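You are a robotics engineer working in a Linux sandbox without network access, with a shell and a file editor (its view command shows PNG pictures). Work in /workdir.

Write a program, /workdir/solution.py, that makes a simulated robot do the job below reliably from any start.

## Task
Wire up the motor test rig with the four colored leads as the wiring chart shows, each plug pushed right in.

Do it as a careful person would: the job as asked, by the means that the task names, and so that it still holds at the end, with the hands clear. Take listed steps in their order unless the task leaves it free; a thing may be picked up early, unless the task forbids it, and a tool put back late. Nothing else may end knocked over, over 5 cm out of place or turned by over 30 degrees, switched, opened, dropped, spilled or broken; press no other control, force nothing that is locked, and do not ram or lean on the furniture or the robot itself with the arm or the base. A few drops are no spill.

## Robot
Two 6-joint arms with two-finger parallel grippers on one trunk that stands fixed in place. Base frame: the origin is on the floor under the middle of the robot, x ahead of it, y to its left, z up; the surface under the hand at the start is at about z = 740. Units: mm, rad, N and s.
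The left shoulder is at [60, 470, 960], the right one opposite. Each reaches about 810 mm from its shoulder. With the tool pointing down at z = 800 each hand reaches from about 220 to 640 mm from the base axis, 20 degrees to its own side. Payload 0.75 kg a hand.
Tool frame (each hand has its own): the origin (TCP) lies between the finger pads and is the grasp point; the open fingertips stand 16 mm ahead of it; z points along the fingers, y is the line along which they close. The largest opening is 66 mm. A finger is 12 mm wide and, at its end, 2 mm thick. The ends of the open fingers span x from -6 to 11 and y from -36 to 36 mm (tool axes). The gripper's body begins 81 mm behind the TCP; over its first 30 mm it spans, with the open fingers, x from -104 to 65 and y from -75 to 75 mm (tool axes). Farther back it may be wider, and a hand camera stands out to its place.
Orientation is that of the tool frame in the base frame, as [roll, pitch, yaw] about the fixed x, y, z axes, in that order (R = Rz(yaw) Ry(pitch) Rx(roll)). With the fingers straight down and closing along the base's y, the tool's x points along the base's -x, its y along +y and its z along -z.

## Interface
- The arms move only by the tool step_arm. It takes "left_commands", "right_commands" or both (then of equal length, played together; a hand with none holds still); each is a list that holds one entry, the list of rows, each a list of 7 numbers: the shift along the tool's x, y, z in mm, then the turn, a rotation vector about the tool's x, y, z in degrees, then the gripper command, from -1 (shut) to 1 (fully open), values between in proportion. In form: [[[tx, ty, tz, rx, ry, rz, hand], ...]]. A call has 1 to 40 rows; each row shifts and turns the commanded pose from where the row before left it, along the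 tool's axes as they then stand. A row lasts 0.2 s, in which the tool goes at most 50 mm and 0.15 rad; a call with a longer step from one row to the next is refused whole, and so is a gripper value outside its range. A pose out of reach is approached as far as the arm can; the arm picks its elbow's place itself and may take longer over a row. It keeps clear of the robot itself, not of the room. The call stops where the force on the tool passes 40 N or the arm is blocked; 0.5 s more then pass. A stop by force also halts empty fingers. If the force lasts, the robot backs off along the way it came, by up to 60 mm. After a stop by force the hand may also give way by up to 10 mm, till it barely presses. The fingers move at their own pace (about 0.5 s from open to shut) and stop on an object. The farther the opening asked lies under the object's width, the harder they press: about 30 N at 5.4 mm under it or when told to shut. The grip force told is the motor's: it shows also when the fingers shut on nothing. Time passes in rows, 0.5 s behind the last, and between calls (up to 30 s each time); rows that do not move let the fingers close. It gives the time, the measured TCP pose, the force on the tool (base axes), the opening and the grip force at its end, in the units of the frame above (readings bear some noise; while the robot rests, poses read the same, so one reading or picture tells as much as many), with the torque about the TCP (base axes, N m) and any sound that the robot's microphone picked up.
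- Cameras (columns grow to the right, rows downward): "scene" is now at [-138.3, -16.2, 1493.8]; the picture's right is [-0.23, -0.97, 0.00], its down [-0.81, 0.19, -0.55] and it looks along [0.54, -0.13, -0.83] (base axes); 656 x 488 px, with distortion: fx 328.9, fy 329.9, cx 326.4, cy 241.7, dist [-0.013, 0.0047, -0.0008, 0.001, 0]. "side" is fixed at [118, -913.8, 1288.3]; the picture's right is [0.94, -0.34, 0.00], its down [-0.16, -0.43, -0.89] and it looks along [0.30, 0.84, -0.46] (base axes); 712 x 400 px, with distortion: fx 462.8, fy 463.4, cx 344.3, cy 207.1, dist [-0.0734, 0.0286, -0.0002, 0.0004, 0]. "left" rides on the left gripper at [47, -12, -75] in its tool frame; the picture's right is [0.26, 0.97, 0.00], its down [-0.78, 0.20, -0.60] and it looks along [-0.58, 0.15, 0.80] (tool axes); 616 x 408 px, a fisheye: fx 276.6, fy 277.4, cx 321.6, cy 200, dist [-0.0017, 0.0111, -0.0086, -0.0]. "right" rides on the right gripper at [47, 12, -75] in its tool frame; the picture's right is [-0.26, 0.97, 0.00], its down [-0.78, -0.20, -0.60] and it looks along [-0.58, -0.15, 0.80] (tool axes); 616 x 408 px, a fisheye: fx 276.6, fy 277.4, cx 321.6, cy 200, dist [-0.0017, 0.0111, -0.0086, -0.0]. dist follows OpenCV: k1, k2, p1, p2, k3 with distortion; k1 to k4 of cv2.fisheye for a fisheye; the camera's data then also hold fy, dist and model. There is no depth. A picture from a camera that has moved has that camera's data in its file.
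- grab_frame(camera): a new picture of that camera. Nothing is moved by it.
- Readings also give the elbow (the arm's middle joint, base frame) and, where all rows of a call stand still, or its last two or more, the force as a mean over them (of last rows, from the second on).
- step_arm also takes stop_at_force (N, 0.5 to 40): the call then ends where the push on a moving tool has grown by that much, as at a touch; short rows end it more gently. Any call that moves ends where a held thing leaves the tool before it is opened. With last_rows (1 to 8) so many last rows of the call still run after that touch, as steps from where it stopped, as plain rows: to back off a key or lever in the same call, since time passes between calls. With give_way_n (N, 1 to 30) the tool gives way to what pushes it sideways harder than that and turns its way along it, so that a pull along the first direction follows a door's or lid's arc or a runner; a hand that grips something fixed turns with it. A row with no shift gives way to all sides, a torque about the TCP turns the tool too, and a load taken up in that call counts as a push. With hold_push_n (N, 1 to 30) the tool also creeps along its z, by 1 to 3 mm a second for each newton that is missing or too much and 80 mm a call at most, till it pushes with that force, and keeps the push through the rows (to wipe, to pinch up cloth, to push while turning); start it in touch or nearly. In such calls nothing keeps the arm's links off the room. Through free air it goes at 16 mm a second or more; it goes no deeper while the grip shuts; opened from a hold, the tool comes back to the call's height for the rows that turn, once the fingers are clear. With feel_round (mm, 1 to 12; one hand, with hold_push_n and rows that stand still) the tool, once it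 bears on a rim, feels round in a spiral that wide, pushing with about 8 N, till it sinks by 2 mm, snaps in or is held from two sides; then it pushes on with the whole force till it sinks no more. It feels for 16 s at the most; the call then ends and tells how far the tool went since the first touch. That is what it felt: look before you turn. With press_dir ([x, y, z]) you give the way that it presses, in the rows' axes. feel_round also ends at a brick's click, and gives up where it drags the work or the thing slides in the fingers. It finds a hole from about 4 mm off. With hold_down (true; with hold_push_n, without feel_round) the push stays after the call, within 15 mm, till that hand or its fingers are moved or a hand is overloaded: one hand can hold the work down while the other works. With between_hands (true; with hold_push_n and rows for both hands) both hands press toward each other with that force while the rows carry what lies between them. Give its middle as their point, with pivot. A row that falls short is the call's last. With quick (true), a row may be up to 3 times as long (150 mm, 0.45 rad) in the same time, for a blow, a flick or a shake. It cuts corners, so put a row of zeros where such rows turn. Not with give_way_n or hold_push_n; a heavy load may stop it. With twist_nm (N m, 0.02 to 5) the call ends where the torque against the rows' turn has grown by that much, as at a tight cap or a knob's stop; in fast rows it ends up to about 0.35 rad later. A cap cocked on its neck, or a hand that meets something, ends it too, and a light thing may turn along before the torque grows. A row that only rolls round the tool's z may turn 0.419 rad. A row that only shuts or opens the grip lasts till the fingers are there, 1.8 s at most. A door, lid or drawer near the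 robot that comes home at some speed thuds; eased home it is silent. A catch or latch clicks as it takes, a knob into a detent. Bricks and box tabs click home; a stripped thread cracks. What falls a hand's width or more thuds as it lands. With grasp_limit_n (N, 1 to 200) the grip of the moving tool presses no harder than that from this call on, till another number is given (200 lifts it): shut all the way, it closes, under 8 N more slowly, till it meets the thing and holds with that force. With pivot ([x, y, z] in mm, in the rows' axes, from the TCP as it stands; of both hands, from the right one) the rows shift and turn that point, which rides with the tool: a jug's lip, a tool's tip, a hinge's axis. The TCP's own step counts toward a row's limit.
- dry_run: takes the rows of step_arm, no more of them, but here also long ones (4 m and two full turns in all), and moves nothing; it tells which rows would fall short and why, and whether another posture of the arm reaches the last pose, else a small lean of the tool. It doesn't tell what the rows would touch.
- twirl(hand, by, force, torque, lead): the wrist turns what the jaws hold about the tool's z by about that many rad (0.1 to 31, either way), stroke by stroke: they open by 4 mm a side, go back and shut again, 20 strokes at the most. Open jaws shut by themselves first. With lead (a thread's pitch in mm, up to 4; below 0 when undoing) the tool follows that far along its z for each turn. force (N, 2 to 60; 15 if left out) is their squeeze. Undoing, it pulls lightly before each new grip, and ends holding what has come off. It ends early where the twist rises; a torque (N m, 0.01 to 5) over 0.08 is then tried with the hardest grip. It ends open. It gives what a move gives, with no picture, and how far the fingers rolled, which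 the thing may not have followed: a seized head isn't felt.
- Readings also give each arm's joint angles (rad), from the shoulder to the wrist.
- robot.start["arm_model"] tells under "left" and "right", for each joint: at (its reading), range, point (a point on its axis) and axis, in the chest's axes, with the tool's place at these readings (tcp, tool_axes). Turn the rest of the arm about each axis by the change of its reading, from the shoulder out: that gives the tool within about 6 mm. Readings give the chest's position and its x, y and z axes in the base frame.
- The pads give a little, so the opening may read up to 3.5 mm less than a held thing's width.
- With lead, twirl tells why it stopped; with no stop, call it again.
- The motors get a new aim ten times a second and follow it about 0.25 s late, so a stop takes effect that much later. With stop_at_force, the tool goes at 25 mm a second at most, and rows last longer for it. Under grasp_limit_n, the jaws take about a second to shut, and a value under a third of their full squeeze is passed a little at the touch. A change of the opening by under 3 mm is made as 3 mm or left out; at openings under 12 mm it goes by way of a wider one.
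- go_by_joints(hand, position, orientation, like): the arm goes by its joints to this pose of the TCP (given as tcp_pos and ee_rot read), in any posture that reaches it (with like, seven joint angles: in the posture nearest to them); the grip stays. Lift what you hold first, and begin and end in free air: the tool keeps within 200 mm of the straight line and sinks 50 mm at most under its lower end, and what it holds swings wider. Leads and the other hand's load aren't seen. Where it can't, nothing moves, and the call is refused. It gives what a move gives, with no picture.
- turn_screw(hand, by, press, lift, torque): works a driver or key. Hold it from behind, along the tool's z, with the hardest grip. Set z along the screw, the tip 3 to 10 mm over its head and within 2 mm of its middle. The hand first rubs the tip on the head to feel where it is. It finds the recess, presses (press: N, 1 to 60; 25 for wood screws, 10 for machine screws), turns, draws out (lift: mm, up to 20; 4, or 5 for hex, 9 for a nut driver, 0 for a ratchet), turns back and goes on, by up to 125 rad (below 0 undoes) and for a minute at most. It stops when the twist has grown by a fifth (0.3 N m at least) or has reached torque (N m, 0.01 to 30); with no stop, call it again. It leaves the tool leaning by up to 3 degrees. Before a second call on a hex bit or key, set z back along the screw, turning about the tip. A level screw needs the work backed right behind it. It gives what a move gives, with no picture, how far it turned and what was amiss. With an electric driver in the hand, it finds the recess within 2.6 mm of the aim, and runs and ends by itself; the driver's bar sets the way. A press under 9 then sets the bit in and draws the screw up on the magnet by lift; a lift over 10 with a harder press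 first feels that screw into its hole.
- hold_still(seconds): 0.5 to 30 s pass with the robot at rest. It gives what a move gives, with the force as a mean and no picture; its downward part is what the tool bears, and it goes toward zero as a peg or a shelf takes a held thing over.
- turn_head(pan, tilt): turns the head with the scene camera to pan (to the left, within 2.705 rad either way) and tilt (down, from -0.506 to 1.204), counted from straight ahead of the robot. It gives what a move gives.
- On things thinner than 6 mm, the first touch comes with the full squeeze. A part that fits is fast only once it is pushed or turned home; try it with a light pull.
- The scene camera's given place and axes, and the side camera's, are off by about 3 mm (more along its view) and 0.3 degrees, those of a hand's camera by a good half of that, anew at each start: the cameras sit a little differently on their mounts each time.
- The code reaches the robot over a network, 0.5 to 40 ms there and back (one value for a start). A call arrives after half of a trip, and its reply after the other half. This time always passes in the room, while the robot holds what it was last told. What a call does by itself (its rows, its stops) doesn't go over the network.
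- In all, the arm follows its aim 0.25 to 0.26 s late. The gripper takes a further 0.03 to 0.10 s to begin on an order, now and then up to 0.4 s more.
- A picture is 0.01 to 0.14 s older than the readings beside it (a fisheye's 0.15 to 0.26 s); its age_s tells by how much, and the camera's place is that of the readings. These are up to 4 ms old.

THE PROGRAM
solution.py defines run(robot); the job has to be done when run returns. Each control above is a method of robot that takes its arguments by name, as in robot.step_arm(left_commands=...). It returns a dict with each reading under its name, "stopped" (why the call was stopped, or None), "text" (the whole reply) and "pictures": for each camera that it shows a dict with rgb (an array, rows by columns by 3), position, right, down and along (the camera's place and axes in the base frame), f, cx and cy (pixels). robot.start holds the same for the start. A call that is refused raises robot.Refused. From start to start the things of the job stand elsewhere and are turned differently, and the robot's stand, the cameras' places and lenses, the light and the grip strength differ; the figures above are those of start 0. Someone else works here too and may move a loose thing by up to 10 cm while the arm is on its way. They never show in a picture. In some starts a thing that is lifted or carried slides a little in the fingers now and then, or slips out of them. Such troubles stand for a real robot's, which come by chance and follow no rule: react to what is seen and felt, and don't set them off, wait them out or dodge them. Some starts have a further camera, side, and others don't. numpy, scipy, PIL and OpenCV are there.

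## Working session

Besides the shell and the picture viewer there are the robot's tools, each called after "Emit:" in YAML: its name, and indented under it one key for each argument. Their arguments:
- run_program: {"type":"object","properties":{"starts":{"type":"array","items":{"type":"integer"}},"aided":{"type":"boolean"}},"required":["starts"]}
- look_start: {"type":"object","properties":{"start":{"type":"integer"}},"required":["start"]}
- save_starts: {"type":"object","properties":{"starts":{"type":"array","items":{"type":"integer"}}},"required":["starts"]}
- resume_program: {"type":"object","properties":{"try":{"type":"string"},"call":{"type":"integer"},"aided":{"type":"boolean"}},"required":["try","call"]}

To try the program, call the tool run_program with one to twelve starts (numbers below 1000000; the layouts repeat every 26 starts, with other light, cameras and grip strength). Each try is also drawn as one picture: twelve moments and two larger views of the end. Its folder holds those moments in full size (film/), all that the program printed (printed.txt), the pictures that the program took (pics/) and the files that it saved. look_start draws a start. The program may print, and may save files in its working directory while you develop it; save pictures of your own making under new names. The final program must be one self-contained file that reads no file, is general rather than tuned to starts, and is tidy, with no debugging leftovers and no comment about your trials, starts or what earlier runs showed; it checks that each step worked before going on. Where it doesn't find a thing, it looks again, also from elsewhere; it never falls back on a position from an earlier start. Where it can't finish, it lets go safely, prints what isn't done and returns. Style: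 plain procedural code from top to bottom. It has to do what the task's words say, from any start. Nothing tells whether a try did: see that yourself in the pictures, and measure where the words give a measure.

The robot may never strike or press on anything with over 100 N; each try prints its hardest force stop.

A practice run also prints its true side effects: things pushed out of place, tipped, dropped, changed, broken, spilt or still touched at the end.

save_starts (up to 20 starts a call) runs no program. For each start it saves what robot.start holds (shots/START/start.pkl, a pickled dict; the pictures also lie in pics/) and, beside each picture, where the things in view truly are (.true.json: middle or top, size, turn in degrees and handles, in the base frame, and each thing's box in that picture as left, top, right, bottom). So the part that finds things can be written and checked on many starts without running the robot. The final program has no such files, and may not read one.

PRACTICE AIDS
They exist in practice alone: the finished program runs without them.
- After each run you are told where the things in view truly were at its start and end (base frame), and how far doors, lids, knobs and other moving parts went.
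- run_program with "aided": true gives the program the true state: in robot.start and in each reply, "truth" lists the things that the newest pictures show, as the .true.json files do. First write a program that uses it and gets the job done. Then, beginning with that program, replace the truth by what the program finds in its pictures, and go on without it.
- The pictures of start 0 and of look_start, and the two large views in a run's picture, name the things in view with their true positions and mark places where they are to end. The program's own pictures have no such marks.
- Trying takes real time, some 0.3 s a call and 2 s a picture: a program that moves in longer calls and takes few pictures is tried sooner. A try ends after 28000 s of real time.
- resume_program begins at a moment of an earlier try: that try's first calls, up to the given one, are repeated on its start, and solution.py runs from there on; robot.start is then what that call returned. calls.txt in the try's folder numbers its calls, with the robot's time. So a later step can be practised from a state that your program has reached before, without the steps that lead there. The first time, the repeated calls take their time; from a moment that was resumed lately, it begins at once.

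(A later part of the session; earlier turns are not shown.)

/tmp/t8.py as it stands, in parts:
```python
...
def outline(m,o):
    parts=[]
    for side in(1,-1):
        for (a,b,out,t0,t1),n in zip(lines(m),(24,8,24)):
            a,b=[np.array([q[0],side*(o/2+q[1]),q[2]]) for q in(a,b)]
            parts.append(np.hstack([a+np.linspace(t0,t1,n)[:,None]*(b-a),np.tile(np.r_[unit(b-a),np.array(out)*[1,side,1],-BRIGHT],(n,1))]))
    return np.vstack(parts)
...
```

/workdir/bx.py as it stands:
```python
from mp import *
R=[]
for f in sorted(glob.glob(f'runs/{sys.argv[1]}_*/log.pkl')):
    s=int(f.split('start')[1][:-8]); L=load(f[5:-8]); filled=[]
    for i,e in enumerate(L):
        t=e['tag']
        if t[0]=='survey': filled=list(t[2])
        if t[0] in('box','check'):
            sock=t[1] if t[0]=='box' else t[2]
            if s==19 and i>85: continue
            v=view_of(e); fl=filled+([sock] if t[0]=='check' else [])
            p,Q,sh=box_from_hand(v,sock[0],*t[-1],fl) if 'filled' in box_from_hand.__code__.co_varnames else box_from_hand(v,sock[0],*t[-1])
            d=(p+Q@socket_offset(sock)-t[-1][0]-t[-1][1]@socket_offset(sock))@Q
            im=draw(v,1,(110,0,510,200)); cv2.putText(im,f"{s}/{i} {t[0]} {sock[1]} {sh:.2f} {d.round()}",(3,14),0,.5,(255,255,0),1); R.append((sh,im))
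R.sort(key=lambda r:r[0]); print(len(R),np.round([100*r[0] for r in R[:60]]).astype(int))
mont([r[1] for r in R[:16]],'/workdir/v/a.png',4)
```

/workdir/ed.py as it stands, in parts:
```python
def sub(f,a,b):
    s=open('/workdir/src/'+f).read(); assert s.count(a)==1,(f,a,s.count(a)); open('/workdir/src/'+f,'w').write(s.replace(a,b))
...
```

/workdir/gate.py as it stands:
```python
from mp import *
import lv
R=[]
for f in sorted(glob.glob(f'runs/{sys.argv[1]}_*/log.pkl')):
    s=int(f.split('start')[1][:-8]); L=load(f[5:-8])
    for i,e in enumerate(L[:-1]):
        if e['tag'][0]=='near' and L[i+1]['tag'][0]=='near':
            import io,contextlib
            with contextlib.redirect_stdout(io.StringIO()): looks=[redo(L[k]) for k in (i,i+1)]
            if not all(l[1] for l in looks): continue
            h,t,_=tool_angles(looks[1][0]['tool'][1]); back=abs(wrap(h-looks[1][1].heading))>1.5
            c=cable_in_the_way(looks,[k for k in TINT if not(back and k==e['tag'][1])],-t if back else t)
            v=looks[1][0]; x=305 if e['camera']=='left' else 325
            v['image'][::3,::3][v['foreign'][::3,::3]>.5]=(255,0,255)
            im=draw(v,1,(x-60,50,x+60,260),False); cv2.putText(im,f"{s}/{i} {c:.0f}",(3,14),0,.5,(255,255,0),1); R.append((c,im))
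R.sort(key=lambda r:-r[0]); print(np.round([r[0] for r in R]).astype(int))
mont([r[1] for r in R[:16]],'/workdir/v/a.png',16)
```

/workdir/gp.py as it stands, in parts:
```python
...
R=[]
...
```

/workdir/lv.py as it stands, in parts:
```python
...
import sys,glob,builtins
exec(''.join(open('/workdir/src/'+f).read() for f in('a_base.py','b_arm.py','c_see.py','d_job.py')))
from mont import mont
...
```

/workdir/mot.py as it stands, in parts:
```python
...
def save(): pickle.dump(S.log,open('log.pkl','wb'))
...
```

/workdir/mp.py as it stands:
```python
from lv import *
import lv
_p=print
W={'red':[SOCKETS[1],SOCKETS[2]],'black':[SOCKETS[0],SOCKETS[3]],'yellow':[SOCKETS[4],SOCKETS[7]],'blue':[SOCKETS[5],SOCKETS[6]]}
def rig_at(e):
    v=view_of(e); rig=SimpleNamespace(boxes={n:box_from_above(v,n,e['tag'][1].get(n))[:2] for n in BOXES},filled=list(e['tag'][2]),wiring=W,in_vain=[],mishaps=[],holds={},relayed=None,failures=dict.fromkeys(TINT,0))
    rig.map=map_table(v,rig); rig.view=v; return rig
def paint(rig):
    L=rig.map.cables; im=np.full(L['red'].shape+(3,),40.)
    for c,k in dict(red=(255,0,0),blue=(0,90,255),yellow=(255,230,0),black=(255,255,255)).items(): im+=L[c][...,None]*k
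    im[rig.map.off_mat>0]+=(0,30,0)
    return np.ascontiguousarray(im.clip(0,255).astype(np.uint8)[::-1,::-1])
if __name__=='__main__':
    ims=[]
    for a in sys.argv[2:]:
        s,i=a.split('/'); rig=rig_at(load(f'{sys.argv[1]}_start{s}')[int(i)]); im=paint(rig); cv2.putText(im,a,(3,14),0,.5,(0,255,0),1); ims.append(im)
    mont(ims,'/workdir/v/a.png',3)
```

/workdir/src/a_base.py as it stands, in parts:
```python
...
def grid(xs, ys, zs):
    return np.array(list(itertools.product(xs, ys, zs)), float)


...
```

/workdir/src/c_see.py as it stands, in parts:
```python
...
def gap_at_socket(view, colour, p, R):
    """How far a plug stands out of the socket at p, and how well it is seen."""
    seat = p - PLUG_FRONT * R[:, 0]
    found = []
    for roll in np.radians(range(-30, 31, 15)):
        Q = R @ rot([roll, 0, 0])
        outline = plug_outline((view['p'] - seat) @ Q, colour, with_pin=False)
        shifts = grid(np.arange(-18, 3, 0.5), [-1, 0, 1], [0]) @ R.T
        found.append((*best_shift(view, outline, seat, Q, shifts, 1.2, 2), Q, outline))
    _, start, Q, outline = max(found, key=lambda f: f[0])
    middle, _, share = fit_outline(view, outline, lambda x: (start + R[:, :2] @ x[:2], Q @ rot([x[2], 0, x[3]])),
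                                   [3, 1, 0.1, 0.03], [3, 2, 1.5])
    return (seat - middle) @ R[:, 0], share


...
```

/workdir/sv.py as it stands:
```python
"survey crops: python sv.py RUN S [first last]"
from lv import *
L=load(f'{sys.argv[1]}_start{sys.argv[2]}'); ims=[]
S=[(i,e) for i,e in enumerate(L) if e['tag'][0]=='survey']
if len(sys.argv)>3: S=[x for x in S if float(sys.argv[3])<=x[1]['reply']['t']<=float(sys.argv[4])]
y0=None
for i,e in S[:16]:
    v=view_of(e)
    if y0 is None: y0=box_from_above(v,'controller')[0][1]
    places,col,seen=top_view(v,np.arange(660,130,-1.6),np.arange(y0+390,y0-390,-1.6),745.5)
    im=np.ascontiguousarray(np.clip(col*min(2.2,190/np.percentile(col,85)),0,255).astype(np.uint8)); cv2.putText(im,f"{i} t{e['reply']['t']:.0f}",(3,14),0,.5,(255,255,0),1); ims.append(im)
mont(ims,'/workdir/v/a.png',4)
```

View /workdir/v/a.png

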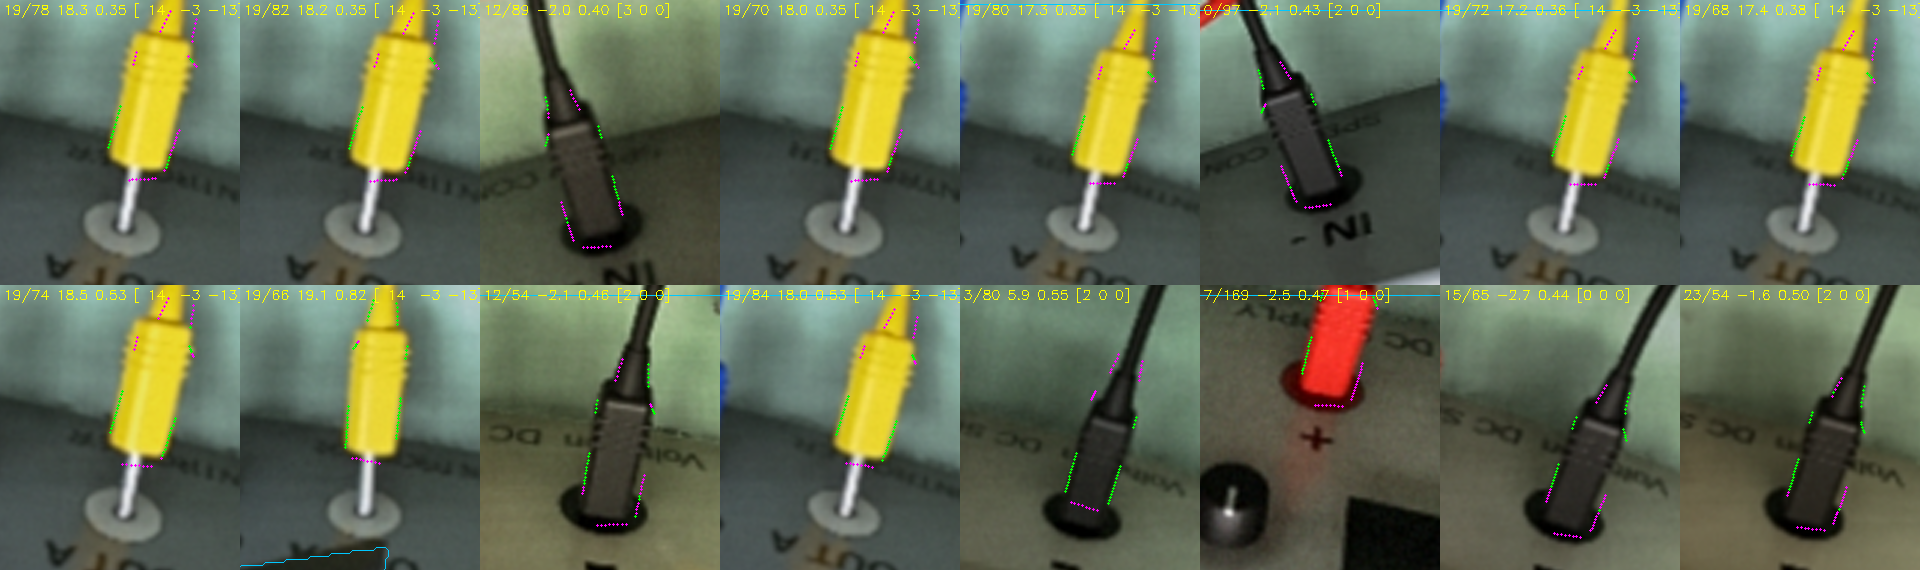

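```bash
cd /workdir; python - <<'E'
from ed import *
sub('c_see.py',"""        shifts = grid(np.arange(-18, 3, 0.5), [-1, 0, 1], [0]) @ R.T
""","""        if colour == 'black':   # its disc is darker still
            outline[outline[:, 0] > 10, 9:] *= -1
        shifts = grid(np.arange(-18, 3, 0.5), [-1, 0, 1], [0]) @ R.T
""")
E
python gp.py 035 | grep black; cat slide.py; python slide.py 035 | cut -c1-220 | grep -i 'k0' | head -70
```

```text
black 2:-0.5/84 1:-0.3/82 2:-0.2/76 0:-0.1/73 2:-0.1/87 1:0.1/78 1:0.1/73 1:0.2/84 1:0.2/65 2:0.3/79 0:0.3/73 1:0.3/85 2:0.3/84 2:0.3/87 2:0.5/67 1:0.5/76 6:0.5/71 1:0.5/76 2:0.7/89 1:0.7/86 1:1.0/69 2:1.1/83 6:1.2/47 2:1.2/87 5:1.2/42 1:1.3/83 2:1.4/84 1:1.4/69 5:1.5/41 6:1.5/45 7:1.5/62 6:1.6/42 2:1.6/89 6:1.6/71 5:1.7/69 6:1.8/47 6:1.8/47 6:1.8/64 5:1.9/69 2:1.9/85 2:1.9/78 6:1.9/71 6:2.0/43 6:2.1/64 2:2.1/81 3:2.1/82 6:2.4/23 7:3.5/58 7:7.2/84 7:7.4/85 8:8.3/85 8:8.8/74 9:9.0/82
"per push episode: box slide, true depth trace: python slide.py RUN"
import re,glob,sys,numpy as np
for f in sorted(glob.glob(f'runs/{sys.argv[1]}*/dbg.txt')):
    L=open(f).read().split('\n'); sock=None; i=0
    while i<len(L):
        l=L[i]
        if l.startswith('   box'): sock=l[7:].split('[')[0].strip()
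        if l.startswith('   kind'):
            k=l.split(); j=i+1; rows=[]; H=''; snap=''
            while j<len(L) and L[j].startswith(('     push','   !','   down','   hold','   path')):
                m=re.match(r' +push (\d+) \[(.*?)\] \[(.*?)\] T \[(.*?)\] y(-?\d+) p(-?\d+) box\[(.*?)\](-?\d+)',L[j])
                if m: rows.append((int(m[1]),np.array(m[3].split(),float),np.array(m[4].split(),float),int(m[5]),int(m[6]),np.array(m[7].split(),float),int(m[8])))
                if 'hold' in L[j]: H='H'
                if 'snap' in L[j]: snap='SNAP'
                j+=1
            if rows:
                print(f[14:-8].rjust(2),sock.ljust(5),'K'+k[1]+k[-1][0],H.ljust(1),snap.ljust(4),'slide %2.0f %+3d'%(np.linalg.norm(rows[-1][5]-rows[0][5]),rows[-1][6]-rows[0][6]),' '.join('%d:%.0f/%.0f'%(r[0],r[2][0],-r[1][0]) for r in rows[-7:]), 'F',rows[-1][1][1:],'y%d p%d'%rows[-1][3:5])
        i+=1
 0 OUT B K0r H SNAP slide  1  +1 5:12/8 7:13/9 9:13/14 11:14/14 13:14/16 15:16/13 15:18/12 F [-1.  -2.4] y0 p-1
 0 M2    K0r   SNAP slide  0  +0 5:13/14 7:13/14 9:14/17 11:14/17 13:16/15 13:18/11 F [ 0.2 -3.8] y0 p-1
 0 OUT A K0r   SNAP slide  5  +3 7:13/12 9:14/13 11:14/15 13:14/16 15:14/16 15:15/16 15:18/13 F [-2.4 -2.9] y-1 p0
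 0 IN-   K0r   SNAP slide  1  -1 5:12/15 7:13/17 9:13/18 11:14/19 13:17/14 F [-1.5 -3.6] y2 p1
 1 IN+   K0l H SNAP slide  0  +0 5:11/7 5:12/8 7:12/12 9:13/12 11:14/16 11:14/18 13:17/14 F [ 3.3 -2.2] y-1 p0
 1 M1    K0r   SNAP slide  1  -1 7:13/6 7:13/5 9:14/4 11:14/10 13:13/14 13:16/5 13:18/8 F [ 2.  -7.4] y1 p-1
 1 M2    K0r   SNAP slide  1  +1 5:11/6 5:12/7 7:13/12 9:13/11 9:13/15 11:14/16 13:17/8 F [-1.7 -3. ] y0 p1
12 +     K0r   SNAP slide  1  +1 7:10/8 7:12/10 7:13/11 7:13/13 9:13/17 11:14/11 13:18/12 F [-2.7 -1.2] y1 p0
12 -     K0l   SNAP slide  1  +0 5:7/7 7:11/3 7:11/8 7:12/10 9:13/14 11:14/13 11:17/13 F [4.9 3.6] y0 p1
12 IN-   K0r        slide 14  +0 9:12/12 11:13/12 13:14/14 15:14/18 15:14/14 15:14/14 15:16/10 F [-0.9 -4.7] y0 p0
12 OUT A K0r   SNAP slide  4  +2 7:12/13 9:13/17 11:13/17 13:14/18 13:13/19 13:15/15 13:17/13 F [-2.5 -0.9] y-1 p-1
15 OUT B K0r H SNAP slide  0  +0 5:5/6 7:6/9 9:11/7 9:12/12 9:13/13 11:13/16 13:19/13 F [-6.  -2.5] y2 p-2
15 +     K0l   SNAP slide  0  +0 7:11/3 7:12/9 7:13/4 9:13/10 11:14/13 13:17/8 13:18/11 F [ 0.1 -5.8] y0 p-1
15 M2    K0r   SNAP slide  1  +1 5:9/4 5:11/5 5:11/10 7:13/10 7:13/12 9:17/11 F [-2.7  0.2] y1 p0
19 OUT B K0r H      slide  0  +0 5:4/7 7:5/6 9:6/11 9:7/11 F [-3.2 -0.2] y2 p5
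19 +     K0l   SNAP slide  1  +0 5:11/6 7:12/8 9:12/9 11:13/10 13:16/8 13:17/8 F [-0.7 -6.5] y0 p0
21 IN+   K0l H SNAP slide  0  +0 5:7/12 7:11/9 7:13/13 7:14/15 7:14/14 9:14/17 11:17/16 F [7.8 0.9] y-1 p0
21 OUT B K0r        slide  4  +3 5:12/16 5:12/16 7:13/17 9:13/16 11:14/15 11:13/19 11:14/18 F [-6.5  2.1] y-2 p0
21 M2    K0r        slide  8  +5 9:14/9 11:12/13 11:14/14 11:13/14 11:14/14 13:14/17 13:14/17 F [-6.2 -2.9] y-2 p0
21 OUT A K0r H SNAP slide  4  +2 9:12/17 11:14/18 13:13/18 15:14/14 15:13/17 15:16/14 15:17/17 F [-2.6  0.8] y-1 p-1
23 OUT B K0r H SNAP slide  0  +0 5:6/11 7:10/8 7:12/9 7:12/15 9:13/16 11:14/18 13:18/15 F [-6.1  0.2] y1 p-1
23 IN-   K0l   SNAP slide  2  -1 7:13/12 9:14/14 9:14/15 9:14/18 11:14/18 11:16/14 11:18/14 F [ 5.6 -0.3] y1 p-1
23 M2    K0r   SNAP slide  0  +0 5:12/11 7:13/15 9:14/16 11:14/18 13:18/14 F [-4.   0.2] y1 p-1
 3 IN+   K0l H SNAP slide  1  -1 5:12/12 5:12/10 7:12/10 9:12/14 11:13/18 13:14/16 15:16/12 F [-0.5 -1.8] y-1 p0
 3 -     K0l        slide  8  -3 7:13/10 9:13/10 11:12/12 13:14/15 15:13/15 15:13/15 15:14/16 F [ 3.5 -3.7] y2 p-1
 4 M1    K0r   SNAP slide  2  -1 5:12/10 7:13/11 7:13/12 9:14/12 9:15/13 11:17/8 F [-1.3 -5.9] y0 p0
 4 +     K0l   SNAP slide  0  +0 5:14/9 7:14/10 9:14/12 11:14/12 13:16/10 13:19/14 F [ 0.2 -7.6] y0 p-1
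 4 IN-   K0r   SNAP slide  1  -1 5:12/13 7:12/15 9:13/17 11:14/17 11:17/13 F [-5.8 -1.9] y1 p0
 6 M2    K0r        slide  6  +5 9:13/8 9:12/9 11:14/11 13:14/13 13:14/14 13:15/15 15:14/16 F [-4.1 -0.7] y-3 p0
 6 M1    K0r   SNAP slide  0  +0 5:12/9 7:13/10 9:13/12 11:17/11 F [-1.8  1.5] y0 p0
 7 M1    K0r   SNAP slide  0  +0 7:10/3 7:12/4 7:12/5 9:13/8 11:13/11 13:16/9 13:18/11 F [ 0.6 -4.1] y1 p0
 7 M2    K0r   SNAP slide  0  +0 5:6/7 7:11/5 7:12/9 7:13/10 9:13/13 11:14/15 13:18/14 F [-5.3 -0.3] y1 p1
 7 OUT A K0r   SNAP slide  1  +0 5:13/11 7:13/15 9:13/18 11:14/17 13:17/15 F [-5.6  0.2] y1 p0
 7 IN-   K0r        slide  7  +0 13:13/17 15:12/21 17:13/21 17:13/20 17:13/21 17:13/22 17:13/22 F [-3.5  2.8] y2 p0
 7 IN-   K0r   SNAP slide  1  +0 5:12/10 7:12/10 9:12/15 11:12/16 13:14/20 15:15/15 15:17/17 F [-1.4  1.1] y1 p0
 9 OUT B K0r H SNAP slide  0  +0 7:10/7 7:11/11 9:12/11 11:12/14 13:13/16 13:14/16 15:18/15 F [-3.  -2.1] y1 p-2
 9 +     K0l   SNAP slide  0  +0 5:13/7 7:14/8 9:14/12 11:17/9 F [-0.1 -3.5] y0 p0
 9 OUT A K0r H      slide  0  +0 5:5/7 7:5/10 9:6/12 F [-5.9  0.8] y1 p6
 9 -     K0l        slide  7  -3 9:18/11 11:18/12 13:18/13 15:17/15 17:18/17 17:18/15 17:18/12 F [ 2.9 -3.3] y2 p-1
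```

```bash
cd /workdir
python sv.py 035 4 550 1000; cp v/a.png v/b.png; python sv.py 035 9 300 1150; python - <<'E'
from PIL import Image
a=Image.open('/workdir/v/b.png');b=Image.open('/workdir/v/a.png'); W=Image.new('RGB',(a.width,a.height+b.height)); W.paste(a,(0,0)); W.paste(b,(0,a.height)); W.resize((W.width*3//4,W.height*3//4)).save('/workdir/v/a.png')
E
```

```text
(no output)
```

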